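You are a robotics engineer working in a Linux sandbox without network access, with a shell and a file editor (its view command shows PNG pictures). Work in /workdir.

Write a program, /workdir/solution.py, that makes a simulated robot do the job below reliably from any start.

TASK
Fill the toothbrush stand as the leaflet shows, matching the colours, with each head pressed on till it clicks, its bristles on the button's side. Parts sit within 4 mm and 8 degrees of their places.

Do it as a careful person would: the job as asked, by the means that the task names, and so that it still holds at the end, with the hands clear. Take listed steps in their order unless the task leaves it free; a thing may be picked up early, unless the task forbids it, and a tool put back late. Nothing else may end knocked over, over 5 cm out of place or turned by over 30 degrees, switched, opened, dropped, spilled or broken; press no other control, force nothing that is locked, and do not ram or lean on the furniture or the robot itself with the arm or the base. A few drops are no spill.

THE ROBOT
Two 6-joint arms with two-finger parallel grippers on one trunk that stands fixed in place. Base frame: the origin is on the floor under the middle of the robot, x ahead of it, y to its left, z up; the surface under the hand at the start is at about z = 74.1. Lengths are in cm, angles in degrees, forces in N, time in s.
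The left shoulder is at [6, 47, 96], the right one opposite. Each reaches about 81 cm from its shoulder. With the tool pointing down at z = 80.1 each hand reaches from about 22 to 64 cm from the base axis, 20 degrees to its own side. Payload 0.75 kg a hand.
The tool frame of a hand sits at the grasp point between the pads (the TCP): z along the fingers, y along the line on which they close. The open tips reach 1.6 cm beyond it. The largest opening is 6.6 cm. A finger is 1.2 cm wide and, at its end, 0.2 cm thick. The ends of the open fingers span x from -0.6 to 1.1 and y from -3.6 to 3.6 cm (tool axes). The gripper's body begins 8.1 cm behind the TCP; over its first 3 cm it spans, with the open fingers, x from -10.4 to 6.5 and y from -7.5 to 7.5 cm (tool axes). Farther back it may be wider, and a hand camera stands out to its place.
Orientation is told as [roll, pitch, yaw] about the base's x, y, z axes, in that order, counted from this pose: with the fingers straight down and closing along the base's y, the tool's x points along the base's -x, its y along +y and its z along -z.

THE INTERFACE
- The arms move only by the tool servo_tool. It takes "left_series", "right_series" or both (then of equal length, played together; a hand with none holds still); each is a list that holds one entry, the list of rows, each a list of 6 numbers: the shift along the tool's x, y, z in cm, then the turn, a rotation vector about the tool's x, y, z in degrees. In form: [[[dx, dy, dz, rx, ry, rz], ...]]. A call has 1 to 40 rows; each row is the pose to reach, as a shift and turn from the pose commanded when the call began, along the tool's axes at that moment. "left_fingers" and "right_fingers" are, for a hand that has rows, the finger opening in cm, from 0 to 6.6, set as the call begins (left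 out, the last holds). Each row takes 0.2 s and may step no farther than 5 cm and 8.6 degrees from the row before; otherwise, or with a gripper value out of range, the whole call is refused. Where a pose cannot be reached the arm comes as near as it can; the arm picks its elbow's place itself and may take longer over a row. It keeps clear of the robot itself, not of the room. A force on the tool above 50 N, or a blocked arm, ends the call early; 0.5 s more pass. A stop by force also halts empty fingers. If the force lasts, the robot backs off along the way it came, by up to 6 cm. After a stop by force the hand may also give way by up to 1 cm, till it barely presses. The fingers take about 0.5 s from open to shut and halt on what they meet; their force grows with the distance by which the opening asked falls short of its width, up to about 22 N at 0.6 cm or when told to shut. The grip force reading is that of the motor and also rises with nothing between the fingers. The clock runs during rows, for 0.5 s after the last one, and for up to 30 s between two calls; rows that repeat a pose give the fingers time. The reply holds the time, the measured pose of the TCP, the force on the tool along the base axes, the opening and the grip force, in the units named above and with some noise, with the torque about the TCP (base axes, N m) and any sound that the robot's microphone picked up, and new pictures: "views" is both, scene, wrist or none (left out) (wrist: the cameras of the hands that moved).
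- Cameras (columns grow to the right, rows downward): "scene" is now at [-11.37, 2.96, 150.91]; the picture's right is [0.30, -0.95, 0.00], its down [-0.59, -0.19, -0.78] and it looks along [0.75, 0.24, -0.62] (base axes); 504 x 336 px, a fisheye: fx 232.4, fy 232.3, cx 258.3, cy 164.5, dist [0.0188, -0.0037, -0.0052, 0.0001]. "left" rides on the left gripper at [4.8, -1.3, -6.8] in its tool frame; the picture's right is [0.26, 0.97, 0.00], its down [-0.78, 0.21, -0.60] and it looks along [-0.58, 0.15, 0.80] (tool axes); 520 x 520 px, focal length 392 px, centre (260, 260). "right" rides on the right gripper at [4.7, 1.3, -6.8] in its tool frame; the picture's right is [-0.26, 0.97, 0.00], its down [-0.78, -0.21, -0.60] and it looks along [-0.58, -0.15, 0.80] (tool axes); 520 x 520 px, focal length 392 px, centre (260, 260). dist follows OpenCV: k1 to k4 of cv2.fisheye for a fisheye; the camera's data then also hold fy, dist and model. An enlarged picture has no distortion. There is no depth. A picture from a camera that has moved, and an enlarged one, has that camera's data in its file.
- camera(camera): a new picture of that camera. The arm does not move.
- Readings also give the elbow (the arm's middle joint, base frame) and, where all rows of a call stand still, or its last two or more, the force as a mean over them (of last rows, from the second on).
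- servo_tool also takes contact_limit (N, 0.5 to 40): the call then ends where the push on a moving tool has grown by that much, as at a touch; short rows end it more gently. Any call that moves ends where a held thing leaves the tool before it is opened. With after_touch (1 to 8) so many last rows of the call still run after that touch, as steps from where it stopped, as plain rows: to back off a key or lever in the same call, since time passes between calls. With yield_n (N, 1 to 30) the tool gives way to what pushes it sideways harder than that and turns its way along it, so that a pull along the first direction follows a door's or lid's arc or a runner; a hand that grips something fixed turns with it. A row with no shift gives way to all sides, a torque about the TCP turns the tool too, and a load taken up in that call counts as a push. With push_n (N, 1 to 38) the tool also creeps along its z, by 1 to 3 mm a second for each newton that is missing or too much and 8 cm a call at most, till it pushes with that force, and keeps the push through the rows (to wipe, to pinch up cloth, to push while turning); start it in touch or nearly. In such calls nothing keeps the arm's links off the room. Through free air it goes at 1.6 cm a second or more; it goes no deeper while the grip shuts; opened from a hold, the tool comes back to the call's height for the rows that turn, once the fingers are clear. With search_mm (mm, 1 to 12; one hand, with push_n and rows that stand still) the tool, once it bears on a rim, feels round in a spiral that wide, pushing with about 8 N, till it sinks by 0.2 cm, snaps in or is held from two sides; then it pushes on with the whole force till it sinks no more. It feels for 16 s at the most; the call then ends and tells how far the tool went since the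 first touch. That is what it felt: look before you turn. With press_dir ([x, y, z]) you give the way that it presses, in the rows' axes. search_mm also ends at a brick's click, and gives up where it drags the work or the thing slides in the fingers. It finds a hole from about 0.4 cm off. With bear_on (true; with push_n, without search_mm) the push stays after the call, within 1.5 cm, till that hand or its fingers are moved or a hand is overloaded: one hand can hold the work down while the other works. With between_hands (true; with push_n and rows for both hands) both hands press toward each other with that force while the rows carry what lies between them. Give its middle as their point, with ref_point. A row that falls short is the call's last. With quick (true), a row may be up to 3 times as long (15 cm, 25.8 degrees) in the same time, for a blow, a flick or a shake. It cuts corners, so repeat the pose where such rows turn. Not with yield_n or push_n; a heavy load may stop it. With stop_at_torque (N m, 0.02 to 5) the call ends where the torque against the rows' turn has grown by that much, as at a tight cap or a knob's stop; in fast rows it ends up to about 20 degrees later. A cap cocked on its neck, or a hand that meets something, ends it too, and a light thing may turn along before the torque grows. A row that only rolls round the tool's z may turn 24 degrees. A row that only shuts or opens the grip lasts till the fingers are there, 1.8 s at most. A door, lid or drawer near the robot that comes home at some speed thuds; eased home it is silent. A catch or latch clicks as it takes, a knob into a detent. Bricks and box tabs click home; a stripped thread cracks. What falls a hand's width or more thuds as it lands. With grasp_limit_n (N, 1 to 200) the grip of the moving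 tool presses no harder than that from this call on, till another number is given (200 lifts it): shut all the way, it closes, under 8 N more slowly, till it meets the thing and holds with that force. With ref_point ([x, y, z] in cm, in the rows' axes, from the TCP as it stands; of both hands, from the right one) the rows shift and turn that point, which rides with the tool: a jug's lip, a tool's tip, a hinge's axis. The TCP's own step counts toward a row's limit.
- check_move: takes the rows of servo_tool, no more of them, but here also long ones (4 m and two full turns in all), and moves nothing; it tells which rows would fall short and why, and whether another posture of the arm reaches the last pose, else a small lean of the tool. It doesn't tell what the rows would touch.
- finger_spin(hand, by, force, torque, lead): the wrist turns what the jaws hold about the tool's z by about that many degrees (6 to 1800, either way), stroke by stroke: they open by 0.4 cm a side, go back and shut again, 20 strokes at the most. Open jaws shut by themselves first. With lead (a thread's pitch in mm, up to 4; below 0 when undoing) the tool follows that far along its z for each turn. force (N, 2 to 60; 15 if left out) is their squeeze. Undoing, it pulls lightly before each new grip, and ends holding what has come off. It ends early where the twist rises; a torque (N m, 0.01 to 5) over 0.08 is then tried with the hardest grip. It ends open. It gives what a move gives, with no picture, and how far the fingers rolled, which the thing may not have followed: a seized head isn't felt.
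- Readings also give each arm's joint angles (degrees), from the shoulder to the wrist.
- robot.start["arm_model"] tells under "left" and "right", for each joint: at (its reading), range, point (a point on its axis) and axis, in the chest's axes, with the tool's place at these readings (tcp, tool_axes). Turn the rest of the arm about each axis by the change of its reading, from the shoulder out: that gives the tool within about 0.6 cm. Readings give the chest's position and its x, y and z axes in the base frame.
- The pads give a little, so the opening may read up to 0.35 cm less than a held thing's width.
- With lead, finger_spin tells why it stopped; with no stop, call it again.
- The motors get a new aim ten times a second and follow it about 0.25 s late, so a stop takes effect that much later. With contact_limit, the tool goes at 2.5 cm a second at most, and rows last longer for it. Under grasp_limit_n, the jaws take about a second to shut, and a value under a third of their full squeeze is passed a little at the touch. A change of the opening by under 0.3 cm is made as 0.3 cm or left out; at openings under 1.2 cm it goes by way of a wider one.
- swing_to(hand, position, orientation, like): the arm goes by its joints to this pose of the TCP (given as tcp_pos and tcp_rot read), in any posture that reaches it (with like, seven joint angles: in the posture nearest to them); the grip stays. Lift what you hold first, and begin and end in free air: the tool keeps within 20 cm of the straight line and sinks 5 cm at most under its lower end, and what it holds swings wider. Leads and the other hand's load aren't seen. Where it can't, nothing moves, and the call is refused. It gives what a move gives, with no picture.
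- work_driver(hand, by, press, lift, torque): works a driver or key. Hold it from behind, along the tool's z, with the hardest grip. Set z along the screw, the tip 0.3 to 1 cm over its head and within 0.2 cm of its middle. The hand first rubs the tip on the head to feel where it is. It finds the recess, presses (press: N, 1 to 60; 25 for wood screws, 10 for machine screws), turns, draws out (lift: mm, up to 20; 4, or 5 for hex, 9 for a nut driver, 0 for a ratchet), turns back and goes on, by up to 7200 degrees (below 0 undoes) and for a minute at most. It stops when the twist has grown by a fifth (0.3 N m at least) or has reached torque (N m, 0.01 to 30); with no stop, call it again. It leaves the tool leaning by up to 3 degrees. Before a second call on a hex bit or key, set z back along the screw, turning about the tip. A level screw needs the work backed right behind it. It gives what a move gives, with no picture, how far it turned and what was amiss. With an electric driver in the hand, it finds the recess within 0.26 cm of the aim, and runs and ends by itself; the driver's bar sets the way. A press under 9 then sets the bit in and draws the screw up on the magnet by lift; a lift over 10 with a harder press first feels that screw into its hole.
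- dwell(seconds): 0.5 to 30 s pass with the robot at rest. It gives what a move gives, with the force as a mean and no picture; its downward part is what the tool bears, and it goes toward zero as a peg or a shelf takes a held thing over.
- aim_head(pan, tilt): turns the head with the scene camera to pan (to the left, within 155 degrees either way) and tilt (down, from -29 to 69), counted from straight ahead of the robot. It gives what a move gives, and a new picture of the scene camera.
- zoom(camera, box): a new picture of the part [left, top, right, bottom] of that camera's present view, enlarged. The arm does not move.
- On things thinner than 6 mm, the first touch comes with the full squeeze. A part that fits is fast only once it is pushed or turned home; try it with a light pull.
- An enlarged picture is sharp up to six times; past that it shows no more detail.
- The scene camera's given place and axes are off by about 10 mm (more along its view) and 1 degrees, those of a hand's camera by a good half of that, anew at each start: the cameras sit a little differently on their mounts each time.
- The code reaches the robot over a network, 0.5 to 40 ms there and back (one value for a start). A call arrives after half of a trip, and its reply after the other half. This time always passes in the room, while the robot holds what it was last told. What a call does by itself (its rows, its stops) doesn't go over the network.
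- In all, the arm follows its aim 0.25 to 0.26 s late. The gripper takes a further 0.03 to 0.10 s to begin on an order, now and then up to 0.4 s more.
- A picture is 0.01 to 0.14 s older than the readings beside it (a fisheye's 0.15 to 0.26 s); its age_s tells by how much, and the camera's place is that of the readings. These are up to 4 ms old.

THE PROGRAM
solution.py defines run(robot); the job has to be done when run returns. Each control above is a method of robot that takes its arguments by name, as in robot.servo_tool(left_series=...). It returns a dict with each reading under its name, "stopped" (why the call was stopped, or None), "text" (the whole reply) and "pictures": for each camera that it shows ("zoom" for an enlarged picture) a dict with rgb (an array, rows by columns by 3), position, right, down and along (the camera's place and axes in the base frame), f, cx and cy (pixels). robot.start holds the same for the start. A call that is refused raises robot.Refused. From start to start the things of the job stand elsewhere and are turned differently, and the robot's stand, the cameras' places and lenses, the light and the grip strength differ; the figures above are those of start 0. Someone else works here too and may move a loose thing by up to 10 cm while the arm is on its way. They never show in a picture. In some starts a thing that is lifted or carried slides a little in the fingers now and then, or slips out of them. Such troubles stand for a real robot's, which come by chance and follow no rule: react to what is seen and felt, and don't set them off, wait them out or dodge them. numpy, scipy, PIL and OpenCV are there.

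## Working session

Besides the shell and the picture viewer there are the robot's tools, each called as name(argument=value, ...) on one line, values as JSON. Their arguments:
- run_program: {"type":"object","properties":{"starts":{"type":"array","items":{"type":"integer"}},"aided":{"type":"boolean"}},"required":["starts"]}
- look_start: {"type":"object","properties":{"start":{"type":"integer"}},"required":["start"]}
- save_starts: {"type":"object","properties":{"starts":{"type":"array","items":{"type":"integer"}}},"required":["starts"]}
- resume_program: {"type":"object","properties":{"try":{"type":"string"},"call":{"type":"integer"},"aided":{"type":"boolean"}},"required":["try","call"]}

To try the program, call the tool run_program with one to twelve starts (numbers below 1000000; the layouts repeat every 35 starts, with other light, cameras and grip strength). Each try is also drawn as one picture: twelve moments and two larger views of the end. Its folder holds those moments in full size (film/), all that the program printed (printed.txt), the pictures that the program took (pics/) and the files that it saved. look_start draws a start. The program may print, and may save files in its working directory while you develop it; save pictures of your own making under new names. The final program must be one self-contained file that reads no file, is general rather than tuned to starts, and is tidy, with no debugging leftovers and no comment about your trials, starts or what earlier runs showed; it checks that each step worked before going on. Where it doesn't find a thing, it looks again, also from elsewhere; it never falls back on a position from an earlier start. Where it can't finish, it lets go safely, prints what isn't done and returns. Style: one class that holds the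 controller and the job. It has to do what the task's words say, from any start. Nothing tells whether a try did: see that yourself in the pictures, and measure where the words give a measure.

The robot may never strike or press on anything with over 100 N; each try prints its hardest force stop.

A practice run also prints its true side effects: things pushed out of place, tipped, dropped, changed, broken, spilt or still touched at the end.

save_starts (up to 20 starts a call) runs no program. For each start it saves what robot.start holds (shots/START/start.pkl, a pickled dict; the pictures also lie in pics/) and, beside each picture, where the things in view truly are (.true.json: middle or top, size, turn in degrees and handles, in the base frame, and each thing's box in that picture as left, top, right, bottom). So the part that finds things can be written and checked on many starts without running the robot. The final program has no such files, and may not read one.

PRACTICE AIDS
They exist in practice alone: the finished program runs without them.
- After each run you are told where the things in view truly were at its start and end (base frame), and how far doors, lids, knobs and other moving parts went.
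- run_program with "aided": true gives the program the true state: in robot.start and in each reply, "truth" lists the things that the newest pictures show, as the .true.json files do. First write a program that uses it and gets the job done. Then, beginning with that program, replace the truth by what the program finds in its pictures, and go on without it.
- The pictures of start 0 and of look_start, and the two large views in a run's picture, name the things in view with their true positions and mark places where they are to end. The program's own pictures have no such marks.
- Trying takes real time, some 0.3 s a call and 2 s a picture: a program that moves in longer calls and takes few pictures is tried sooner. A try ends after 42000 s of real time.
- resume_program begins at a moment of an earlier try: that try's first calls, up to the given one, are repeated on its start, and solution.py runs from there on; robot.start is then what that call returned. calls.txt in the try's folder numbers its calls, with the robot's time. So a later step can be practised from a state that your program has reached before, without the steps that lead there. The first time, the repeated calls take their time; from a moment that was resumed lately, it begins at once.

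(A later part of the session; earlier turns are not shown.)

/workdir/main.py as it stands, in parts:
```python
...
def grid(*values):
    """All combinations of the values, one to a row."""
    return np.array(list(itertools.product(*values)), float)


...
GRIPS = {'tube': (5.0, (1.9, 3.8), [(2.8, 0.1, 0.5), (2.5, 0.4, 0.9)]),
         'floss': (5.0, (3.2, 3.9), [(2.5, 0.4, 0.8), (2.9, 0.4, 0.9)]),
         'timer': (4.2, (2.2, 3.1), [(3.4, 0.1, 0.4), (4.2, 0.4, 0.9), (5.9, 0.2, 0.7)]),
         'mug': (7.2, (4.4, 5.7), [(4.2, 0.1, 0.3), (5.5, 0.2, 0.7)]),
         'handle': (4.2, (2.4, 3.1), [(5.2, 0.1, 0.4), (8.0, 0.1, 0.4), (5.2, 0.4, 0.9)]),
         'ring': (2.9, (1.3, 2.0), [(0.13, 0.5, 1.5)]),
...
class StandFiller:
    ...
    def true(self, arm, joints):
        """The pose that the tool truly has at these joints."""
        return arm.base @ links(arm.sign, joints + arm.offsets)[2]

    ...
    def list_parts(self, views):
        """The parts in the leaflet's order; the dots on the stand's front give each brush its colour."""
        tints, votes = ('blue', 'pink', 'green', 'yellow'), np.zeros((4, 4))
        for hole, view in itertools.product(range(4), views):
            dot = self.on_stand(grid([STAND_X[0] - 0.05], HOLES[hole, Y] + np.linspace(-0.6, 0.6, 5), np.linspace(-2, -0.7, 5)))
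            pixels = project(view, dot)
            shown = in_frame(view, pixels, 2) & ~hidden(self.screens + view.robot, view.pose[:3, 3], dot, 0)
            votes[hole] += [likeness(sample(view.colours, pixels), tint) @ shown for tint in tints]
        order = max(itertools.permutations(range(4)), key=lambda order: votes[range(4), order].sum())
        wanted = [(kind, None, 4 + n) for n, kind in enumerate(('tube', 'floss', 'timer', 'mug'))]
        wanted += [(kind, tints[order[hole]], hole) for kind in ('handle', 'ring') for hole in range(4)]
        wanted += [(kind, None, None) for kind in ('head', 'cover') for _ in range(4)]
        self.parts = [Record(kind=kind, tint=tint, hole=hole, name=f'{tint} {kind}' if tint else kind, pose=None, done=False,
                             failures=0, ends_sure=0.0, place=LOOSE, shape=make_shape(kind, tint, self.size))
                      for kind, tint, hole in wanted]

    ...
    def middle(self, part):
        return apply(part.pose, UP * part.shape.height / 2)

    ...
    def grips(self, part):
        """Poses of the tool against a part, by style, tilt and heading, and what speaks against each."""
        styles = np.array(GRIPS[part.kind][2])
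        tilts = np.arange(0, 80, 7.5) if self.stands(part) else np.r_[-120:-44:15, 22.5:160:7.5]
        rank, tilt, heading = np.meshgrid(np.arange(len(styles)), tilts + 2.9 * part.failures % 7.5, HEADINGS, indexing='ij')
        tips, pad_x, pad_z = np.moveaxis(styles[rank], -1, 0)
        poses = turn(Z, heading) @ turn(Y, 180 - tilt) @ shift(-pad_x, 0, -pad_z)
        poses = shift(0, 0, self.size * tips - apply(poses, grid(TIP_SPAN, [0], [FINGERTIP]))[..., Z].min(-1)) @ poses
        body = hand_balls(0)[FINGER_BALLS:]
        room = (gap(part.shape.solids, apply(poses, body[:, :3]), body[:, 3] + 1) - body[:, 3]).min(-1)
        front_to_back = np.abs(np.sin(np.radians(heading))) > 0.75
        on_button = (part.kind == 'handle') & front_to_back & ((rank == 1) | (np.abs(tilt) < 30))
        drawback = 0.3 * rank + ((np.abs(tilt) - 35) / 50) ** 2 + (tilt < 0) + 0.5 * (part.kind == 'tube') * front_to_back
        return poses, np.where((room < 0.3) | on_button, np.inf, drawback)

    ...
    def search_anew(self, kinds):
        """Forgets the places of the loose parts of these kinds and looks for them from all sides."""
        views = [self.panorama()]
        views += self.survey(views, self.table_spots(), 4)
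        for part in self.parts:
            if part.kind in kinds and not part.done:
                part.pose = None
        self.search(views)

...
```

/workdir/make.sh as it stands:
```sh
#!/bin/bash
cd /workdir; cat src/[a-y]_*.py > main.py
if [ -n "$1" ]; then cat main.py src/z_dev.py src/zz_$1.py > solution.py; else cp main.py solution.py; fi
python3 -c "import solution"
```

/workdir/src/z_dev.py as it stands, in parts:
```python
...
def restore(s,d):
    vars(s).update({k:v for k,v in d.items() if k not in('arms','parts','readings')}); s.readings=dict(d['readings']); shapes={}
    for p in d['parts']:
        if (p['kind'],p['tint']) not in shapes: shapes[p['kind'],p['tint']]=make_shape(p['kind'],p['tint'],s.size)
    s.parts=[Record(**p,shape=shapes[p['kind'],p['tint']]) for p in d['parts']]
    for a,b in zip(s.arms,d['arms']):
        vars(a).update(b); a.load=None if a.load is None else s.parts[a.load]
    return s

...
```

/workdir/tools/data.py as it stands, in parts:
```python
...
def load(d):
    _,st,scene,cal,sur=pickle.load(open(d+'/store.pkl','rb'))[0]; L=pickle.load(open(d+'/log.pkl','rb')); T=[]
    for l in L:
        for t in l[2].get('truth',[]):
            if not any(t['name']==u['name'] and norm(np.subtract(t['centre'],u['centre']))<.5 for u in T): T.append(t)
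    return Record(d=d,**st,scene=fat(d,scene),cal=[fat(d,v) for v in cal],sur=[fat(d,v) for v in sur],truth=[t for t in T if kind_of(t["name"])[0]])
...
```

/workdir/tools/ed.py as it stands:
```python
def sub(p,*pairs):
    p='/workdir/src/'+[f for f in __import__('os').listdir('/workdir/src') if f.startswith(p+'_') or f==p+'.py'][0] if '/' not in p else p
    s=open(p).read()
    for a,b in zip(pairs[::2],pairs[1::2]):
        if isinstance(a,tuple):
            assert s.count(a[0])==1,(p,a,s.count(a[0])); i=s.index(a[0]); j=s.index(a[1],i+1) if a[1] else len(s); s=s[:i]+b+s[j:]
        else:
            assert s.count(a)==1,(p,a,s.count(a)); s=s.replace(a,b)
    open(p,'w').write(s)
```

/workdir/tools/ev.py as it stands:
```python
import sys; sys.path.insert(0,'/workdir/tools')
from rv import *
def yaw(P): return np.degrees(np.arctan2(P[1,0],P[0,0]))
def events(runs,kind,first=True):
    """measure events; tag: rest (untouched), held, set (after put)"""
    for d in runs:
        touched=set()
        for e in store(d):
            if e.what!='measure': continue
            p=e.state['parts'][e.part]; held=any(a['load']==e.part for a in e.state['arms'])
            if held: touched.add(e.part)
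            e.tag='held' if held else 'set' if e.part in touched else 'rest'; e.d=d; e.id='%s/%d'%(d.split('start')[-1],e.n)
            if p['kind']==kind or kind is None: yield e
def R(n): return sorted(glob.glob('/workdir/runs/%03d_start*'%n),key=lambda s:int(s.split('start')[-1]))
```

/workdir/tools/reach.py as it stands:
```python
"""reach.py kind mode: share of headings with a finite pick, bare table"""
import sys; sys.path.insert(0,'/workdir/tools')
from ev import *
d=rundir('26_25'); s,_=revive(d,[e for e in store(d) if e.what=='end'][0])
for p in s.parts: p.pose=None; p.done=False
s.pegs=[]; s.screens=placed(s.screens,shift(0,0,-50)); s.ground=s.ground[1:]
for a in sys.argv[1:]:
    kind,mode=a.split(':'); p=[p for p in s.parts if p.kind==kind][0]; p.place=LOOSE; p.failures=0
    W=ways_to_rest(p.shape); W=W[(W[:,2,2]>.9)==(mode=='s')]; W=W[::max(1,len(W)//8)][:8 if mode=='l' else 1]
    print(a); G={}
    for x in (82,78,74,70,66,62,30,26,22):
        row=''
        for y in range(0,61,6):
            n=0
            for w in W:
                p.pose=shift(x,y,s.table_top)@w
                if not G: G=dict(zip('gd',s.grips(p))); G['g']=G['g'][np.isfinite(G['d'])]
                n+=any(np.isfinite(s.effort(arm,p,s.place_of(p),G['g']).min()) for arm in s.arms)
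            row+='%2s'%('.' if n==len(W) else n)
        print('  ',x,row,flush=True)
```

```bash
cd /workdir; export OMP_NUM_THREADS=1 OPENBLAS_NUM_THREADS=1; cat > tools/far.py <<'E'
import pickle,json,glob,re,numpy as np
S=pickle.load(open('shots/0/start.pkl','rb'))
print(str(S['arm_model']['left'])[:420])
rows={}
for f in glob.glob('shots/*/pics/000_*.true.json'):
    n=int(f.split('/')[1]); T=json.load(open(f)); T=T if isinstance(T,list) else T.get('things',T)
    for t in T:
        c=t.get('centre') or t.get('middle'); 
        if c is None: continue
        r=min(np.hypot(c[0]-6,c[1]-s*47) for s in (-1,1))
        if r>63 and any(k in t['name'] for k in ('cover','timer','floss','tube','mug','ring','handle')): rows[n,t['name'],round(r)]=(r,n,t['name'],c,t.get('size'))
print(len(glob.glob('shots/*')),t)
for r in sorted(rows.values(),reverse=True)[:32]: print('%.0f'%r[0],*r[1:])
E
python3 tools/far.py
```

```text
{'at': [40.52, 6.93, 0.0, 80.94, 0.0, 93.08, 40.4], 'range': [[-175.0, 175.0], [-104.0, 70.0], [0.0, 0.0], [2.0, 178.0], [-175.0, 175.0], [-105.0, 126.0], [-175.0, 175.0]], 'point': [[6.0, 47.0, -4.8], [6.0, 47.0, 0.0], [6.0, 47.0, 0.0], [13.24, 40.81, 29.06], [28.44, 27.82, 29.81], [36.03, 21.33, 30.18], [35.9, 21.44, 19.71]], 'axis': [[0.0, 0.0, -1.0], [0.6497, 0.7602, 0.0], [0.0, 0.0, 0.0], [0.6497, 0.7602, 0.0], 
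29 {'name': 'tooth mug', 'centre': [45.5, -41.6, 77.7], 'size': [5.6, 5.6, 7.7], 'yaw': 9.0, 'tilt': 0, 'foot_top_z': [73.9, 81.6]}
75 6 brush head cover [74.0, -15.5, 78.7] [2.8, 2.7, 9.2]
73 130 sand timer [67.1, 6.5, 75.4] [2.7, 2.7, 7.6]
72 18 brush head cover [73.5, -21.0, 78.9] [3.0, 2.9, 9.9]
70 405 brush head cover [59.7, -1.9, 78.6] [2.9, 2.8, 9.5]
70 370 brush head cover [59.7, -1.9, 78.6] [2.9, 2.8, 9.5]
70 335 brush head cover [59.7, -1.9, 78.6] [2.9, 2.8, 9.5]
70 300 brush head cover [59.7, -1.9, 78.6] [2.9, 2.8, 9.5]
70 265 brush head cover [59.7, -1.9, 78.6] [2.9, 2.8, 9.5]
70 230 brush head cover [59.7, -1.9, 78.6] [2.9, 2.8, 9.5]
70 195 brush head cover [59.7, -1.9, 78.6] [2.9, 2.8, 9.5]
70 160 brush head cover [59.7, -1.9, 78.6] [2.9, 2.8, 9.5]
70 125 brush head cover [59.7, -1.9, 78.6] [2.9, 2.8, 9.5]
70 5 mint toothpaste tube [67.5, 14.1, 80.3] [4.6, 3.3, 13.3]
69 11 brush head cover [66.8, -13.6, 74.4] [2.7, 2.6, 8.9]
67 5 sand timer [68.1, 20.7, 77.8] [3.0, 3.0, 8.3]
67 130 yellow toothbrush handle [56.3, -3.1, 82.0] [2.8, 2.8, 14.1]
67 2 sand timer [56.9, 4.2, 77.8] [3.0, 3.0, 8.4]
66 4 brush head cover [58.1, -6.0, 78.1] [3.0, 2.9, 9.9]
66 2 brush head cover [58.8, -7.1, 78.7] [3.0, 2.9, 10.0]
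66 1 brush head cover [60.1, 9.7, 77.9] [3.0, 2.8, 9.8]
66 7 brush head cover [63.0, 14.5, 79.4] [3.0, 2.9, 10.0]
65 4 mint toothpaste tube [62.4, 14.6, 79.8] [4.6, 3.3, 13.3]
65 15 sand timer [56.3, 5.8, 76.8] [2.7, 2.7, 7.6]
65 11 green toothbrush handle [56.2, -6.3, 80.9] [2.7, 2.7, 13.7]
64 8 tooth mug [66.5, -24.8, 77.9] [5.9, 5.9, 8.1]
64 9 green toothbrush handle [57.0, -7.8, 81.6] [2.8, 2.8, 14.5]
64 4 brush head cover [67.3, 27.7, 78.1] [3.0, 2.9, 9.9]
64 1 pink toothbrush handle [53.1, 3.4, 81.5] [3.0, 3.0, 15.2]
64 6 green toothbrush handle [56.1, -7.0, 82.0] [2.8, 2.8, 14.2]
64 7 yellow toothbrush handle [51.8, 2.7, 83.0] [3.0, 3.0, 15.4]
63 12 sand timer [64.8, 23.2, 78.7] [3.0, 3.0, 8.4]
63 7 pink toothbrush handle [50.6, -2.3, 83.0] [3.0, 3.0, 15.4]
```

```bash
cd /workdir; export OMP_NUM_THREADS=1 OPENBLAS_NUM_THREADS=1; python3 - <<'E'
import sys; sys.path.insert(0,'/workdir/tools')
from ed import sub
sub('g','''        """Poses of the tool against a part, by style, tilt and heading, and what speaks against each."""
        styles = np.array(GRIPS[part.kind][2])
''','''        """Poses of the tool against a part, by style, tilt and heading, and what speaks against each.

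        A part that is hard to get at may also be taken between the very tips, at an end or in the middle.
        """
        styles = usual = np.array(GRIPS[part.kind][2])
        if part.awkward and part.kind != 'ring':
            styles = np.vstack([usual, grid(np.linspace(0.7, min(part.shape.height / self.size - 1.4, 9), 3), [0.3], [1.15])])
''','''        drawback = 0.3 * rank + ((np.abs(tilt) - 35) / 50) ** 2 + (tilt < 0) + 0.5 * (part.kind == 'tube') * front_to_back
''','''        drawback = 0.3 * rank + 4 * (rank >= len(usual)) + ((np.abs(tilt) - 35) / 50) ** 2 + (tilt < 0)
        drawback += 0.5 * (part.kind == 'tube') * front_to_back
''','''(part.kind == 'handle') & front_to_back & ((rank == 1) | (np.abs(tilt) < 30))''','''(part.kind == 'handle') & front_to_back & ((tips > 7) | (np.abs(tilt) < 30))''')
sub('f','failures=0, ends_sure=0.0,','failures=0, awkward=False, ends_sure=0.0,')
sub('i','''            if part.kind in kinds and not part.done:
                part.pose = None
''','''            if part.kind in kinds and not part.done:
                part.pose, part.awkward = None, True
''')
sub('z_dev',"s.parts=[Record(**p,","s.parts=[Record(**{'awkward':False,**p},")
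E
./make.sh full; sed -i "s/p.failures=0$/p.failures=0; p.awkward=True/; s/W=W\[::max(1,len(W)\/\/8)\]\[:8 if mode=='l' else 1\]/W=W[[0,1,23,11,12,13]] if mode=='l' else W[:1]/" tools/reach.py; sed -i "s/^seat=s2/t.awkward=True; seat=s2/" /tmp/p25.py; python3 tools/reach.py timer:l cover:l floss:l > /tmp/o1.txt & python3 tools/reach.py timer:s cover:s tube:s > /tmp/o2.txt; python3 /tmp/p25.py | grep "^plan"; wait; paste /tmp/o1.txt /tmp/o2.txt
```

```text
plan 25.32191107407032 pick [12.79   inf]
timer:l	timer:s
   82  0 0 0 0 1 2 3 3 3 3 3	   82  0 0 0 0 0 0 0 . . . 0
   78  0 0 0 2 3 3 3 4 5 5 3	   78  0 0 0 0 . . . . . . .
   74  0 0 2 3 3 . . . . . .	   74  0 0 0 . . . . . . . .
   70  0 2 3 5 . . . . . . .	   70  0 . . . . . . . . . .
   66  2 3 5 . . . . . . . .	   66  . . . . . . . . . . .
   62  3 4 . . . . . . . . .	   62  . . . . . . . . . . .
   30  . . . . . . . . . . .	   30  . . . . . . . . . . .
   26  . . . . . . . . . . .	   26  . . . . . . . . . . .
   22  . . . . . . . . . . .	   22  . . . . . . . . . . .
cover:l	cover:s
   82  0 0 0 1 2 3 3 3 3 3 3	   82  0 0 0 0 0 0 . . . . .
   78  0 0 1 2 3 3 3 4 5 5 3	   78  0 0 0 0 . . . . . . .
   74  0 1 2 3 4 . . . . . .	   74  0 0 . . . . . . . . .
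   70  1 2 3 5 . . . . . . .	   70  0 . . . . . . . . . .
   66  3 3 . . . . . . . . .	   66  . . . . . . . . . . .
   62  3 5 . . . . . . . . .	   62  . . . . . . . . . . .
   30  . . . . . . . . . . .	   30  . . . . . . . . . . .
   26  . . . . . . . . . . .	   26  . . . . . . . . . . .
   22  . . . . . . . . . . 5	   22  . . . . . . . . . . .
floss:l	tube:s
   82  0 0 0 0 0 0 2 3 3 3 1	   82  0 0 0 0 0 0 . . . . .
   78  0 0 0 0 2 3 5 . . . 3	   78  0 0 0 . . . . . . . .
   74  0 0 1 3 5 . . . . . .	   74  0 0 . . . . . . . . .
   70  0 1 3 . . . . . . . .	   70  0 . . . . . . . . . .
   66  2 3 . . . . . . . . .	   66  . . . . . . . . . . .
   62  3 5 . . . . . . . . .	   62  . . . . . . . . . . .
   30  . . . . . . . . . . .	   30  . . . . . . . . . . .
   26  . . . . . . . . . . .	   26  . . . . . . . . . . .
   22  . . . . . . . . . . .	   22  . . . . . . . . . . .
```

```bash
cd /workdir; export OMP_NUM_THREADS=1 OPENBLAS_NUM_THREADS=1; sed "s/^s.pegs=\[\]/s.opening_for=lambda p: s.size*(GRIPS[p.kind][0]-.6); s.pegs=[]/" tools/reach.py > /tmp/reach2.py; python3 /tmp/reach2.py timer:l floss:l > /tmp/o1.txt & python3 /tmp/reach2.py cover:l tube:l > /tmp/o2.txt; wait; paste /tmp/o1.txt /tmp/o2.txt
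```

```text
timer:l	cover:l
   82  0 0 0 0 2 3 3 3 3 3 3	   82  0 0 0 1 2 3 3 3 3 3 3
   78  0 0 1 2 3 3 3 4 5 5 3	   78  0 0 2 3 3 3 3 . . . 3
   74  0 1 2 3 4 . . . . . .	   74  0 1 2 3 5 . . . . . .
   70  2 2 3 . . . . . . . .	   70  2 2 3 . . . . . . . .
   66  3 3 . . . . . . . . .	   66  3 4 . . . . . . . . .
   62  3 5 . . . . . . . . .	   62  3 5 . . . . . . . . .
   30  . . . . . . . . . . .	   30  . . . . . . . . . . .
   26  . . . . . . . . . . .	   26  . . . . . . . . . . .
   22  . . . . . . . . . . .	   22  . . . . . . . . . . .
floss:l	tube:l
   82  0 0 0 0 0 0 2 3 3 3 1	   82  0 0 0 0 0 1 2 3 3 3 2
   78  0 0 0 0 2 3 5 . . . 3	   78  0 0 0 1 2 3 5 . . . 4
   74  0 0 1 3 5 . . . . . .	   74  0 0 1 3 . . . . . . .
   70  0 1 3 . . . . . . . .	   70  0 1 4 . . . . . . . .
   66  2 4 . . . . . . . . .	   66  2 4 . . . . . . . . .
   62  3 . . . . . . . . . .	   62  3 . . . . . . . . . .
   30  . . . . . . . . . . .	   30  . . . . . . . . . . .
   26  . . . . . . . . . . .	   26  . . . . . . . . . . .
   22  . . . . . . . . . . 5	   22  . . . . . . . . . . .
```

```bash
cd /workdir; ./make.sh full; grep -n "awkward" src/*.py | cut -c1-150
```

```text
src/f_find.py:17:                             failures=0, awkward=False, ends_sure=0.0, place=LOOSE, shape=make_shape(kind, tint, self.size))
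src/g_plan.py:53:        if part.awkward and part.kind != 'ring':
src/g_plan.py:76:        """How awkward it is to take or leave a part at a place with each grip; infinite where it can't be done."""
src/i_job.py:133:                part.pose, part.awkward = None, True
src/z_dev.py:81:    s.parts=[Record(**{'awkward':False,**p},shape=shapes[p['kind'],p['tint']]) for p in d['parts']]
```

run_program(starts=[32,33,34,60,122,116,111,123,110,134,136,128])

```text
start 32: the program ran to its end; ended at 2092 s after 1330 calls; force stops 0; side effects: none; picture: runs/028_start32/film.png
truly, at the start (base frame, cm): blue toothbrush handle middle [57.1, -40.2, 82.4], turned -84.0 degrees; blue marker ring middle [34.8, -2.3, 74.7], turned -84.0 degrees; brush head cover middle [51.4, 13.3, 79.7], turned -108.0 degrees; pink toothbrush handle middle [53.4, -2.3, 82.4], turned -84.0 degrees; pink marker ring middle [49.9, -1.7, 75.2], turned -90.0 degrees; brush head cover middle [68.9, -50.2, 75.3], turned -84.0 degrees; green toothbrush handle middle [56.6, -35.1, 82.4], turned -84.0 degrees; green marker ring middle [39.2, -25.0, 75.2], turned 23.0 degrees; brush head cover middle [38.6, 6.8, 79.7], turned 163.0 degrees; yellow toothbrush handle middle [52.8, 2.8, 82.4], turned -84.0 degrees; yellow marker ring middle [42.4, -16.1, 75.2], turned 68.0 degrees; brush head cover middle [61.7, -15.7, 78.9], turned 18.0 degrees; mint toothpaste tube middle [40.1, 14.8, 81.4], turned 167.0 degrees; dental floss dispenser middle [37.7, -44.0, 76.4], turned -130.0 degrees; sand timer middle [59.9, 0.7, 78.0], turned -60.0 degrees; tooth mug middle [36.4, -32.5, 77.8], turned 84.0 degrees
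truly, at the end (base frame, cm): blue toothbrush handle middle [47.6, -9.5, 82.9], turned -84.0 degrees; blue marker ring middle [47.6, -9.4, 88.2], turned -158.0 degrees; brush head cover middle [47.5, -9.4, 91.2], turned 180.0 degrees; pink toothbrush handle middle [48.3, -16.0, 82.9], turned -85.0 degrees; pink marker ring middle [48.2, -16.0, 88.2], turned -42.0 degrees; brush head cover middle [49.6, -29.3, 91.2], turned 53.0 degrees; green toothbrush handle middle [49.0, -22.7, 82.9], turned -84.0 degrees; green marker ring middle [48.9, -22.7, 88.2], turned 70.0 degrees; brush head cover middle [48.9, -22.7, 91.2], turned 131.0 degrees; yellow toothbrush handle middle [49.6, -29.3, 82.9], turned -86.0 degrees; yellow marker ring middle [49.6, -29.2, 88.2], turned 91.0 degrees; brush head cover middle [48.2, -16.0, 91.2], turned 4.0 degrees; mint toothpaste tube middle [53.7, -8.8, 81.9], turned 95.0 degrees; dental floss dispenser middle [54.3, -15.4, 77.7], turned -88.0 degrees; sand timer middle [54.9, -22.0, 79.4], turned -114.0 degrees; tooth mug middle [55.7, -28.5, 79.1], turned 20.0 degrees
The stand is filled.

start 33: the program ran to its end; ended at 2124 s after 1380 calls; force stops 0; side effects: none; picture: runs/028_start33/film.png
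truly, at the start (base frame, cm): blue toothbrush handle middle [59.7, -24.0, 82.7], turned -78.0 degrees; blue marker ring middle [54.0, -21.0, 75.3], turned -76.0 degrees; brush head cover middle [63.8, -9.1, 79.1], turned -174.0 degrees; pink toothbrush handle middle [51.5, 14.2, 82.7], turned -78.0 degrees; pink marker ring middle [42.2, 11.8, 75.3], turned -152.0 degrees; brush head cover middle [47.0, -33.4, 79.9], turned 9.0 degrees; green toothbrush handle middle [58.6, -18.8, 82.7], turned -78.0 degrees; green marker ring middle [40.3, -16.5, 75.3], turned -72.0 degrees; brush head cover middle [32.5, 1.6, 79.1], turned -77.0 degrees; yellow toothbrush handle middle [50.4, 19.4, 82.7], turned -78.0 degrees; yellow marker ring middle [40.8, 0.9, 75.3], turned -177.0 degrees; brush head cover middle [34.0, -8.6, 79.1], turned -148.0 degrees; mint toothpaste tube middle [61.8, 32.9, 75.3], turned -70.0 degrees; dental floss dispenser middle [37.6, -27.4, 76.5], turned -83.0 degrees; sand timer middle [44.0, 19.8, 79.1], turned 95.0 degrees; tooth mug middle [78.0, -23.3, 78.0], turned -133.0 degrees
truly, at the end (base frame, cm): blue toothbrush handle middle [46.6, 6.3, 83.2], turned -78.0 degrees; blue marker ring middle [46.7, 6.2, 88.6], turned -125.0 degrees; brush head cover middle [46.6, 6.3, 91.7], turned 85.0 degrees; pink toothbrush handle middle [48.0, -0.3, 83.2], turned -78.0 degrees; pink marker ring middle [48.0, -0.4, 88.6], turned -90.0 degrees; brush head cover middle [50.8, -13.6, 91.7], turned 23.0 degrees; green toothbrush handle middle [49.4, -7.0, 83.2], turned -79.0 degrees; green marker ring middle [49.4, -7.0, 88.6], turned -74.0 degrees; brush head cover middle [49.4, -7.0, 91.7], turned -117.0 degrees; yellow toothbrush handle middle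 [50.9, -13.6, 83.2], turned -78.0 degrees; yellow marker ring middle [50.9, -13.6, 88.6], turned -120.0 degrees; brush head cover middle [48.1, -0.3, 91.7], turned -125.0 degrees; mint toothpaste tube middle [52.7, 7.6, 82.2], turned -79.0 degrees; dental floss dispenser middle [54.1, 1.1, 77.9], turned 4.0 degrees; sand timer middle [55.5, -5.6, 79.6], turned -10.0 degrees; tooth mug middle [57.0, -12.4, 79.4], turned -144.0 degrees
Trying again: no clear way for the right arm.
The stand is filled.

start 34: the program ran to its end; ended at 1878 s after 1227 calls; force stops 0; side effects: none; picture: runs/028_start34/film.png
truly, at the start (base frame, cm): blue toothbrush handle middle [52.3, -12.8, 83.2], turned -81.0 degrees; brush head cover middle [25.1, 19.8, 79.8], turned -130.0 degrees; pink toothbrush handle middle [46.2, 25.7, 83.2], turned -81.0 degrees; pink marker ring middle [45.0, -8.8, 76.2], turned -121.0 degrees; brush head cover middle [60.7, -10.7, 79.8], turned -121.0 degrees; green toothbrush handle middle [51.5, -7.6, 83.2], turned -81.0 degrees; brush head cover middle [35.6, 43.3, 80.6], turned 107.0 degrees; yellow toothbrush handle middle [45.3, 31.0, 83.2], turned -81.0 degrees; yellow marker ring middle [37.3, -4.5, 76.2], turned 92.0 degrees; brush head cover middle [25.7, 2.4, 76.3], turned 98.0 degrees; mint toothpaste tube middle [55.5, 45.7, 76.2], turned -91.0 degrees; dental floss dispenser middle [33.3, -22.1, 77.3], turned -58.0 degrees; sand timer middle [30.5, 36.6, 79.8], turned 127.0 degrees; tooth mug middle [57.9, -26.0, 79.5], turned -26.0 degrees; new brush head middle [31.4, 28.8, 79.2], turned -81.0 degrees; new brush head middle [37.5, -9.8, 79.2], turned -81.0 degrees
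truly, at the end (base frame, cm): blue toothbrush handle middle [41.0, 17.6, 83.7], turned -80.0 degrees; blue marker ring middle [41.0, 17.6, 88.9], turned -150.0 degrees; brush head cover middle [42.1, 11.2, 91.9], turned -148.0 degrees; pink toothbrush handle middle [42.0, 11.2, 83.7], turned -80.0 degrees; brush head cover middle [43.0, 4.8, 91.9], turned -92.0 degrees; green toothbrush handle middle [42.9, 4.8, 83.7], turned -81.0 degrees; green marker ring middle [42.9, 4.8, 88.9], turned -103.0 degrees; brush head cover middle [41.0, 17.5, 91.9], turned 91.0 degrees; yellow toothbrush handle middle [44.0, -1.6, 83.7], turned -82.0 degrees; yellow marker ring middle [44.1, -1.6, 88.9], turned 72.0 degrees; brush head cover middle [44.1, -1.7, 91.9], turned -44.0 degrees; mint toothpaste tube middle [46.9, 18.6, 82.7], turned -80.0 degrees; dental floss dispenser middle [47.9, 12.1, 78.6], turned -43.0 degrees; sand timer middle [49.0, 5.8, 80.3], turned 97.0 degrees; tooth mug middle [50.0, -0.6, 80.0], turned -60.0 degrees; new brush head middle [41.9, 11.2, 92.8], turned -81.0 degrees
The stand is filled.

start 60: the program ran to its end; ended at 1570 s after 945 calls; force stops 0; side effects: none; picture: runs/028_start60/film.png
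truly, at the start (base frame, cm): blue toothbrush handle middle [45.9, -46.1, 82.0], turned -104.0 degrees; blue marker ring middle [39.9, -8.7, 75.4], turned 88.0 degrees; brush head cover middle [32.1, -5.4, 78.6], turned 107.0 degrees; pink toothbrush handle middle [55.1, -8.2, 82.0], turned -104.0 degrees; pink marker ring middle [37.7, -41.9, 75.4], turned 110.0 degrees; brush head cover middle [28.4, -30.5, 78.6], turned -138.0 degrees; green toothbrush handle middle [47.1, -40.9, 82.0], turned -104.0 degrees; brush head cover middle [36.4, 3.1, 78.6], turned -179.0 degrees; yellow toothbrush handle middle [56.3, -3.1, 82.0], turned -104.0 degrees; brush head cover middle [29.8, -17.1, 78.6], turned 168.0 degrees; mint toothpaste tube middle [50.0, 10.2, 81.0], turned 78.0 degrees; dental floss dispenser middle [24.6, -43.8, 76.3], turned -42.0 degrees; sand timer middle [66.7, 6.5, 75.4], turned -105.0 degrees; tooth mug middle [53.7, -51.0, 77.6], turned -54.0 degrees; new brush head middle [41.7, -5.0, 78.2], turned -104.0 degrees; new brush head middle [43.0, 0.1, 78.2], turned -104.0 degrees
truly, at the end (base frame, cm): blue toothbrush handle middle [47.3, -14.2, 82.5], turned -104.0 degrees; blue marker ring middle [47.3, -14.2, 87.3], turned 12.0 degrees; brush head cover middle [32.1, -5.4, 78.6], turned 107.0 degrees; pink toothbrush handle middle [45.8, -20.1, 82.5], turned -104.0 degrees; pink marker ring middle [37.7, -41.9, 75.4], turned 110.0 degrees; brush head cover middle [28.4, -30.5, 78.6], turned -138.0 degrees; green toothbrush handle middle [44.4, -26.1, 82.5], turned -104.0 degrees; green marker ring middle [44.4, -26.1, 87.3], turned -170.0 degrees; brush head cover middle [36.4, 3.1, 78.6], turned -179.0 degrees; yellow toothbrush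 handle middle [42.9, -32.0, 82.5], turned -104.0 degrees; yellow marker ring middle [42.9, -32.0, 87.3], turned -90.0 degrees; brush head cover middle [29.8, -17.1, 78.6], turned 168.0 degrees; mint toothpaste tube middle [52.7, -15.6, 81.5], turned 76.0 degrees; dental floss dispenser middle [51.4, -21.6, 77.7], turned 15.0 degrees; sand timer middle [49.8, -27.5, 79.2], turned 3.0 degrees; tooth mug middle [48.5, -33.4, 79.0], turned -103.0 degrees
Trying again: the pink ring needs another grip.
Trying again: the pink ring needs another grip.
Trying again: the pink ring needs another grip.
Trying again: the pink ring needs another grip.
Not done: no way is left to go on; the pink ring is not in its place; the head is not in its place; the head is not in its place; the head is not in its place; the head is not in its place; the cover is not in its place; the cover is not in its place; the cover is not in its place; the cover is not in its place.

start 122: the program ran to its end; ended at 2097 s after 1248 calls; force stops 0; side effects: none; picture: runs/028_start122/film.png
truly, at the start (base frame, cm): blue toothbrush handle middle [50.6, -30.8, 82.3], turned -96.0 degrees; blue marker ring middle [50.0, 11.1, 74.9], turned -122.0 degrees; brush head cover middle [31.7, 21.0, 75.0], turned -100.0 degrees; pink toothbrush handle middle [54.4, 8.6, 82.3], turned -96.0 degrees; pink marker ring middle [43.6, -23.6, 74.9], turned 39.0 degrees; brush head cover middle [35.2, -34.1, 79.5], turned 132.0 degrees; green toothbrush handle middle [51.1, -25.4, 82.3], turned -96.0 degrees; green marker ring middle [37.8, 6.4, 74.9], turned 39.0 degrees; brush head cover middle [29.0, -8.8, 75.0], turned 88.0 degrees; yellow toothbrush handle middle [54.9, 14.0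, 82.3], turned -96.0 degrees; yellow marker ring middle [38.9, -11.2, 74.9], turned -89.0 degrees; brush head cover middle [32.1, -39.3, 79.5], turned 143.0 degrees; mint toothpaste tube middle [56.4, 26.9, 81.2], turned 27.0 degrees; dental floss dispenser middle [30.1, -12.9, 76.1], turned -146.0 degrees; sand timer middle [32.6, 16.4, 75.1], turned -98.0 degrees; tooth mug middle [66.1, -41.0, 77.5], turned -154.0 degrees
truly, at the end (base frame, cm): blue toothbrush handle middle [47.2, 2.3, 82.8], turned -98.0 degrees; blue marker ring middle [47.2, 2.3, 88.1], turned -118.0 degrees; brush head cover middle [47.3, 2.2, 91.3], turned 67.0 degrees; pink toothbrush handle middle [46.6, -4.4, 82.8], turned -96.0 degrees; pink marker ring middle [46.6, -4.4, 88.1], turned -29.0 degrees; brush head cover middle [45.9, -11.0, 91.3], turned 162.0 degrees; green toothbrush handle middle [45.9, -11.1, 82.8], turned -97.0 degrees; green marker ring middle [45.9, -11.0, 88.1], turned 34.0 degrees; brush head cover middle [45.3, -17.9, 91.3], turned -52.0 degrees; yellow toothbrush handle middle [45.2, -17.8, 82.8], turned -96.0 degrees; yellow marker ring middle [45.2, -17.8, 88.1], turned -27.0 degrees; brush head cover middle [46.5, -4.4, 91.3], turned 52.0 degrees; mint toothpaste tube middle [53.3, 1.7, 81.7], turned 84.0 degrees; dental floss dispenser middle [52.8, -4.9, 77.5], turned 166.0 degrees; sand timer middle [52.1, -11.8, 79.2], turned -3.0 degrees; tooth mug middle [51.3, -18.4, 78.9], turned 157.0 degrees
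The stand is filled.

start 116: the program ran to its end; ended at 1894 s after 1238 calls; force stops 0; side effects: none; picture: runs/028_start116/film.png
truly, at the start (base frame, cm): blue toothbrush handle middle [57.6, -11.5, 80.9], turned -76.0 degrees; brush head cover middle [33.4, 39.7, 78.5], turned -133.0 degrees; pink toothbrush handle middle [47.7, 26.7, 80.9], turned -76.0 degrees; pink marker ring middle [42.0, -5.7, 74.4], turned 114.0 degrees; brush head cover middle [67.3, -14.0, 74.4], turned 104.0 degrees; green toothbrush handle middle [56.2, -6.3, 80.9], turned -76.0 degrees; green marker ring middle [51.2, -11.0, 74.4], turned -112.0 degrees; brush head cover middle [28.9, 9.9, 77.6], turned 131.0 degrees; yellow toothbrush handle middle [46.4, 31.9, 80.9], turned -76.0 degrees; yellow marker ring middle [48.6, -8.2, 74.4], turned 19.0 degrees; brush head cover middle [30.8, -1.2, 77.6], turned -65.0 degrees; mint toothpaste tube middle [23.6, 33.0, 79.1], turned -94.0 degrees; dental floss dispenser middle [43.7, -24.5, 76.2], turned -126.0 degrees; sand timer middle [44.0, 35.8, 77.7], turned -9.0 degrees; tooth mug middle [54.2, -26.1, 77.5], turned -121.0 degrees; new brush head middle [32.8, 28.4, 77.2], turned -76.0 degrees
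truly, at the end (base frame, cm): blue toothbrush handle middle [43.9, 17.3, 81.3], turned -76.0 degrees; blue marker ring middle [43.9, 17.2, 86.0], turned 0.0 degrees; brush head cover middle [46.8, 5.8, 88.8], turned -150.0 degrees; pink toothbrush handle middle [45.3, 11.5, 81.3], turned -77.0 degrees; brush head cover middle [48.2, -0.1, 88.8], turned -162.0 degrees; green toothbrush handle middle [46.8, 5.9, 81.3], turned -75.0 degrees; brush head cover middle [45.3, 11.5, 88.8], turned 132.0 degrees; yellow toothbrush handle middle [48.2, 0.0, 81.3], turned -75.0 degrees; brush head cover middle [43.8, 17.2, 88.8], turned -49.0 degrees; mint toothpaste tube middle [49.2, 18.7, 80.4], turned 106.0 degrees; dental floss dispenser middle [50.6, 12.8, 76.7], turned 72.0 degrees; sand timer middle [52.1, 7.2, 78.2], turned 3.0 degrees; tooth mug middle [53.6, 1.4, 78.0], turned -134.0 degrees; new brush head middle [48.1, 0.0, 89.7], turned -73.0 degrees; new brush head middle [43.8, 17.2, 89.6], turned -75.0 degrees; new brush head middle [45.2, 11.5, 89.7], turned -73.0 degrees
The stand is filled.

start 111: the program ran to its end; ended at 1828 s after 1219 calls; force stops 0; side effects: none; picture: runs/028_start111/film.png
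truly, at the start (base frame, cm): blue toothbrush handle middle [57.2, -12.3, 82.0], turned -79.0 degrees; blue marker ring middle [35.1, 12.5, 75.4], turned 50.0 degrees; brush head cover middle [59.2, 36.3, 78.7], turned -89.0 degrees; pink toothbrush handle middle [49.3, 27.3, 82.0], turned -79.0 degrees; pink marker ring middle [48.8, -7.1, 75.4], turned -37.0 degrees; brush head cover middle [74.0, -15.5, 78.7], turned -73.0 degrees; green toothbrush handle middle [56.1, -7.0, 82.0], turned -79.0 degrees; green marker ring middle [39.5, 25.5, 75.4], turned 178.0 degrees; brush head cover middle [48.3, 44.1, 79.5], turned -152.0 degrees; yellow toothbrush handle middle [48.2, 32.6, 82.0], turned -79.0 degrees; yellow marker ring middle [38.7, 7.7, 75.4], turned -114.0 degrees; brush head cover middle [34.4, -6.2, 78.7], turned -72.0 degrees; mint toothpaste tube middle [42.4, 39.2, 81.1], turned 105.0 degrees; dental floss dispenser middle [37.1, -16.4, 75.9], turned 93.0 degrees; sand timer middle [29.7, 8.9, 77.9], turned 69.0 degrees; tooth mug middle [50.3, -22.7, 78.5], turned 103.0 degrees
truly, at the end (base frame, cm): blue toothbrush handle middle [44.8, 17.9, 82.5], turned -78.0 degrees; blue marker ring middle [44.8, 17.9, 87.3], turned 79.0 degrees; brush head cover middle [46.0, 11.9, 90.2], turned -146.0 degrees; pink toothbrush handle middle [46.0, 11.9, 82.5], turned -78.0 degrees; pink marker ring middle [46.0, 11.8, 87.3], turned -116.0 degrees; brush head cover middle [48.4, -0.1, 90.2], turned -45.0 degrees; green toothbrush handle middle [47.2, 5.8, 82.5], turned -80.0 degrees; green marker ring middle [47.2, 5.8, 87.3], turned -140.0 degrees; brush head cover middle [44.8, 17.8, 90.2], turned 173.0 degrees; yellow toothbrush handle middle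 [48.3, -0.2, 82.5], turned -79.0 degrees; brush head cover middle [47.2, 5.8, 90.2], turned -76.0 degrees; mint toothpaste tube middle [50.3, 19.0, 81.5], turned 103.0 degrees; dental floss dispenser middle [51.4, 13.1, 77.7], turned 134.0 degrees; sand timer middle [52.7, 7.0, 79.2], turned 80.0 degrees; tooth mug middle [53.9, 1.0, 79.0], turned 131.0 degrees; new brush head middle [45.9, 11.9, 91.1], turned -78.0 degrees
The stand is filled.

start 123: the program ran to its end; ended at 1858 s after 1176 calls; force stops 0; side effects: none; picture: runs/028_start123/film.png
truly, at the start (base frame, cm): blue toothbrush handle middle [57.9, -24.5, 82.5], turned -81.0 degrees; blue marker ring middle [40.0, 7.7, 75.3], turned -93.0 degrees; brush head cover middle [57.0, 18.5, 78.9], turned 177.0 degrees; pink toothbrush handle middle [51.7, 15.1, 82.5], turned -81.0 degrees; pink marker ring middle [49.9, -19.2, 75.3], turned 77.0 degrees; brush head cover middle [73.5, -21.0, 78.9], turned 104.0 degrees; green toothbrush handle middle [57.1, -19.1, 82.5], turned -81.0 degrees; green marker ring middle [35.4, -0.8, 74.8], turned -81.0 degrees; brush head cover middle [28.6, 9.5, 75.4], turned -79.0 degrees; yellow toothbrush handle middle [50.8, 20.5, 82.5], turned -81.0 degrees; yellow marker ring middle [40.8, -10.2, 75.3], turned -85.0 degrees; brush head cover middle [60.3, -29.8, 79.8], turned 1.0 degrees; mint toothpaste tube middle [30.6, 4.9, 80.6], turned -69.0 degrees; dental floss dispenser middle [35.4, -17.8, 75.8], turned -77.0 degrees; sand timer middle [37.3, 30.9, 79.0], turned 59.0 degrees; tooth mug middle [48.0, -40.7, 78.7], turned -160.0 degrees
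truly, at the end (base frame, cm): blue toothbrush handle middle [46.6, 6.7, 83.0], turned -81.0 degrees; blue marker ring middle [46.6, 6.7, 88.2], turned -98.0 degrees; brush head cover middle [46.6, 6.8, 91.2], turned 172.0 degrees; pink toothbrush handle middle [47.6, 0.3, 83.0], turned -81.0 degrees; brush head cover middle [47.6, 0.3, 91.2], turned 98.0 degrees; green toothbrush handle middle [48.6, -6.2, 83.0], turned -81.0 degrees; green marker ring middle [48.6, -6.2, 88.2], turned -162.0 degrees; brush head cover middle [49.5, -12.7, 91.2], turned 176.0 degrees; yellow toothbrush handle middle [49.6, -12.7, 83.0], turned -81.0 degrees; yellow marker ring middle [49.6, -12.6, 88.2], turned -42.0 degrees; brush head cover middle [48.6, -6.2, 91.2], turned 10.0 degrees; mint toothpaste tube middle [52.6, 7.6, 81.9], turned -84.0 degrees; dental floss dispenser middle [53.6, 1.3, 77.8], turned 169.0 degrees; sand timer middle [54.6, -5.4, 79.5], turned 172.0 degrees; tooth mug middle [55.6, -11.7, 79.2], turned -155.0 degrees; new brush head middle [48.5, -6.2, 92.2], turned -81.0 degrees
The stand is filled.

start 110: the program ran to its end; ended at 1887 s after 1183 calls; force stops 0; side effects: none; picture: runs/028_start110/film.png
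truly, at the start (base frame, cm): blue toothbrush handle middle [46.3, -31.4, 82.1], turned -99.0 degrees; blue marker ring middle [34.0, -2.2, 74.9], turned 174.0 degrees; brush head cover middle [29.5, 15.2, 75.1], turned 81.0 degrees; pink toothbrush handle middle [52.7, 7.8, 82.1], turned -99.0 degrees; pink marker ring middle [37.8, -7.2, 74.9], turned 105.0 degrees; brush head cover middle [28.9, -33.9, 79.4], turned -1.0 degrees; green toothbrush handle middle [47.2, -26.0, 82.1], turned -99.0 degrees; green marker ring middle [37.8, -2.3, 74.9], turned -162.0 degrees; brush head cover middle [55.9, 24.8, 79.4], turned 102.0 degrees; yellow toothbrush handle middle [53.5, 13.1, 82.1], turned -99.0 degrees; yellow marker ring middle [33.4, -18.8, 74.9], turned 50.0 degrees; brush head cover middle [55.4, -18.5, 78.6], turned 174.0 degrees; mint toothpaste tube middle [67.5, 14.1, 80.3], turned -55.0 degrees; dental floss dispenser middle [27.2, -8.2, 76.1], turned -162.0 degrees; sand timer middle [68.2, 20.7, 77.8], turned 2.0 degrees; tooth mug middle [42.5, -38.2, 78.3], turned -54.0 degrees
truly, at the end (base frame, cm): blue toothbrush handle middle [45.0, 1.8, 82.7], turned -99.0 degrees; blue marker ring middle [45.0, 1.8, 87.9], turned 164.0 degrees; brush head cover middle [45.1, 1.8, 91.0], turned 120.0 degrees; pink toothbrush handle middle [44.0, -4.7, 82.7], turned -98.0 degrees; pink marker ring middle [44.0, -4.7, 87.9], turned 144.0 degrees; brush head cover middle [41.8, -17.8, 91.0], turned 1.0 degrees; green toothbrush handle middle [42.9, -11.3, 82.7], turned -100.0 degrees; green marker ring middle [42.9, -11.3, 87.9], turned 164.0 degrees; brush head cover middle [44.1, -4.7, 91.0], turned 112.0 degrees; yellow toothbrush handle middle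 [41.8, -17.8, 82.7], turned -100.0 degrees; yellow marker ring middle [41.8, -17.9, 87.9], turned 133.0 degrees; brush head cover middle [42.9, -11.3, 91.0], turned -137.0 degrees; mint toothpaste tube middle [51.0, 0.8, 81.6], turned -99.0 degrees; dental floss dispenser middle [50.1, -5.7, 77.5], turned 178.0 degrees; sand timer middle [48.9, -12.4, 79.1], turned 3.0 degrees; tooth mug middle [47.9, -18.8, 78.9], turned -109.0 degrees
Trying again: the fingers missed the tube.
Trying again: the tube is not in the fingers.
The stand is filled.

start 134: the program ran to its end; ended at 2251 s after 1299 calls; force stops 0; side effects: none; picture: runs/028_start134/film.png
truly, at the start (base frame, cm): blue toothbrush handle middle [57.6, -22.9, 82.4], turned -82.0 degrees; blue marker ring middle [41.9, -10.6, 74.9], turned -73.0 degrees; brush head cover middle [69.0, 28.4, 78.7], turned -90.0 degrees; pink toothbrush handle middle [52.1, 15.2, 82.4], turned -82.0 degrees; pink marker ring middle [37.1, -3.0, 74.9], turned 67.0 degrees; brush head cover middle [46.2, -31.4, 79.6], turned -155.0 degrees; green toothbrush handle middle [56.8, -17.8, 82.4], turned -82.0 degrees; green marker ring middle [35.1, 9.9, 74.9], turned 27.0 degrees; brush head cover middle [58.1, 23.2, 78.7], turned 96.0 degrees; yellow toothbrush handle middle [51.4, 20.4, 82.4], turned -82.0 degrees; yellow marker ring middle [50.3, -18.6, 74.9], turned 43.0 degrees; brush head cover middle [32.9, -14.5, 78.7], turned -71.0 degrees; mint toothpaste tube middle [60.5, 30.5, 80.4], turned 175.0 degrees; dental floss dispenser middle [37.1, -33.1, 75.4], turned 90.0 degrees; sand timer middle [29.0, 12.4, 77.8], turned -147.0 degrees; tooth mug middle [64.8, -24.0, 77.6], turned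 -109.0 degrees
truly, at the end (base frame, cm): blue toothbrush handle middle [46.3, 8.1, 82.9], turned -83.0 degrees; blue marker ring middle [46.4, 8.1, 88.4], turned -45.0 degrees; brush head cover middle [46.3, 8.0, 91.6], turned -113.0 degrees; pink toothbrush handle middle [47.4, 1.2, 82.9], turned -82.0 degrees; pink marker ring middle [47.4, 1.2, 88.4], turned 121.0 degrees; brush head cover middle [48.4, -5.8, 91.6], turned -130.0 degrees; green toothbrush handle middle [48.4, -5.7, 82.9], turned -84.0 degrees; green marker ring middle [48.4, -5.7, 88.4], turned 2.0 degrees; brush head cover middle [49.3, -12.4, 91.6], turned 47.0 degrees; yellow toothbrush handle middle [49.3, -12.4, 82.9], turned -82.0 degrees; yellow marker ring middle [49.3, -12.4, 88.4], turned -54.0 degrees; brush head cover middle [47.5, 1.2, 91.6], turned -49.0 degrees; mint toothpaste tube middle [52.8, 8.9, 81.8], turned -82.0 degrees; dental floss dispenser middle [53.7, 2.2, 77.5], turned -84.0 degrees; sand timer middle [54.7, -4.7, 79.2], turned 175.0 degrees; tooth mug middle [55.7, -11.6, 79.0], turned -180.0 degrees
The stand is filled.

start 136: the program ran to its end; ended at 2053 s after 1252 calls; force stops 0; side effects: none; picture: runs/028_start136/film.png
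truly, at the start (base frame, cm): blue toothbrush handle middle [56.2, -24.7, 82.2], turned -80.0 degrees; blue marker ring middle [33.6, 1.5, 75.2], turned 74.0 degrees; brush head cover middle [56.5, 14.1, 78.7], turned -142.0 degrees; pink toothbrush handle middle [49.4, 14.5, 82.2], turned -80.0 degrees; pink marker ring middle [33.2, -3.0, 74.8], turned 101.0 degrees; brush head cover middle [30.0, -10.8, 75.3], turned 104.0 degrees; green toothbrush handle middle [55.3, -19.4, 82.2], turned -80.0 degrees; green marker ring middle [40.6, -9.4, 75.2], turned -66.0 degrees; brush head cover middle [29.2, 28.1, 79.6], turned -137.0 degrees; yellow toothbrush handle middle [48.4, 19.8, 82.2], turned -80.0 degrees; yellow marker ring middle [36.8, 6.1, 75.2], turned -149.0 degrees; brush head cover middle [34.4, -24.1, 78.7], turned -128.0 degrees; mint toothpaste tube middle [61.0, 31.2, 75.2], turned 95.0 degrees; dental floss dispenser middle [32.5, -18.3, 75.8], turned -84.0 degrees; sand timer middle [26.5, 20.3, 77.9], turned -19.0 degrees; tooth mug middle [47.9, -26.5, 78.5], turned -106.0 degrees
truly, at the end (base frame, cm): blue toothbrush handle middle [44.4, 6.0, 82.7], turned -81.0 degrees; blue marker ring middle [44.3, 6.0, 87.7], turned 86.0 degrees; brush head cover middle [46.6, -6.7, 90.7], turned -140.0 degrees; pink toothbrush handle middle [45.4, -0.5, 82.7], turned -81.0 degrees; brush head cover middle [47.6, -13.0, 90.7], turned 53.0 degrees; green toothbrush handle middle [46.5, -6.7, 82.7], turned -79.0 degrees; green marker ring middle [46.5, -6.7, 87.7], turned -26.0 degrees; brush head cover middle [44.3, 6.0, 90.7], turned -115.0 degrees; yellow toothbrush handle middle [47.6, -13.1, 82.7], turned -80.0 degrees; yellow marker ring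 middle [47.5, -13.1, 87.7], turned -155.0 degrees; brush head cover middle [45.3, -0.5, 90.7], turned -113.0 degrees; mint toothpaste tube middle [50.2, 6.8, 81.7], turned 100.0 degrees; dental floss dispenser middle [51.3, 0.6, 77.7], turned 45.0 degrees; sand timer middle [52.2, -5.7, 79.3], turned -53.0 degrees; tooth mug middle [53.5, -12.0, 79.0], turned -169.0 degrees; new brush head middle [46.4, -6.7, 91.6], turned -80.0 degrees
The stand is filled.

start 128: the program ran to its end; ended at 1818 s after 1195 calls; force stops 1, the hardest at 50 N; side effects: none; picture: runs/028_start128/film.png
truly, at the start (base frame, cm): blue toothbrush handle middle [56.1, -32.1, 81.7], turned -89.0 degrees; blue marker ring middle [46.2, 8.3, 74.5], turned -62.0 degrees; brush head cover middle [33.5, -1.4, 78.1], turned -165.0 degrees; pink toothbrush handle middle [55.3, 8.0, 81.7], turned -89.0 degrees; pink marker ring middle [51.9, -27.1, 74.5], turned -137.0 degrees; brush head cover middle [40.1, -43.0, 79.0], turned 12.0 degrees; green toothbrush handle middle [56.0, -26.6, 81.7], turned -89.0 degrees; green marker ring middle [41.7, -11.0, 74.5], turned -152.0 degrees; brush head cover middle [32.4, -4.3, 74.6], turned 85.0 degrees; yellow toothbrush handle middle [55.2, 13.5, 81.7], turned -89.0 degrees; brush head cover middle [39.2, -35.6, 79.0], turned -99.0 degrees; mint toothpaste tube middle [38.9, 24.2, 80.6], turned 77.0 degrees; dental floss dispenser middle [62.4, -38.5, 76.0], turned 130.0 degrees; sand timer middle [64.3, 18.7, 77.3], turned -68.0 degrees; tooth mug middle [47.5, -40.5, 77.9], turned -44.0 degrees; new brush head middle [40.7, 7.7, 77.5], turned -89.0 degrees
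truly, at the end (base frame, cm): blue toothbrush handle middle [49.0, 0.5, 82.2], turned -89.0 degrees; blue marker ring middle [48.9, 0.4, 87.4], turned 17.0 degrees; brush head cover middle [49.0, 0.5, 90.5], turned -136.0 degrees; pink toothbrush handle middle [49.1, -6.1, 82.2], turned -90.0 degrees; pink marker ring middle [49.1, -6.1, 87.4], turned -158.0 degrees; brush head cover middle [49.2, -12.6, 90.5], turned 62.0 degrees; green toothbrush handle middle [49.2, -12.7, 82.2], turned -88.0 degrees; green marker ring middle [49.2, -12.7, 87.4], turned -132.0 degrees; brush head cover middle [49.4, -19.3, 90.5], turned -26.0 degrees; yellow toothbrush handle middle [49.3, -19.3, 82.2], turned -89.0 degrees; yellow marker ring middle [49.3, -19.3, 87.4], turned 96.0 degrees; brush head cover middle [49.1, -6.1, 90.5], turned -60.0 degrees; mint toothpaste tube middle [55.1, 0.6, 81.2], turned 90.0 degrees; dental floss dispenser middle [55.1, -6.1, 77.0], turned 120.0 degrees; tooth mug middle [55.4, -19.2, 78.4], turned -88.0 degrees; new brush head middle [49.1, -12.7, 91.5], turned -88.0 degrees
The stand is filled.
```

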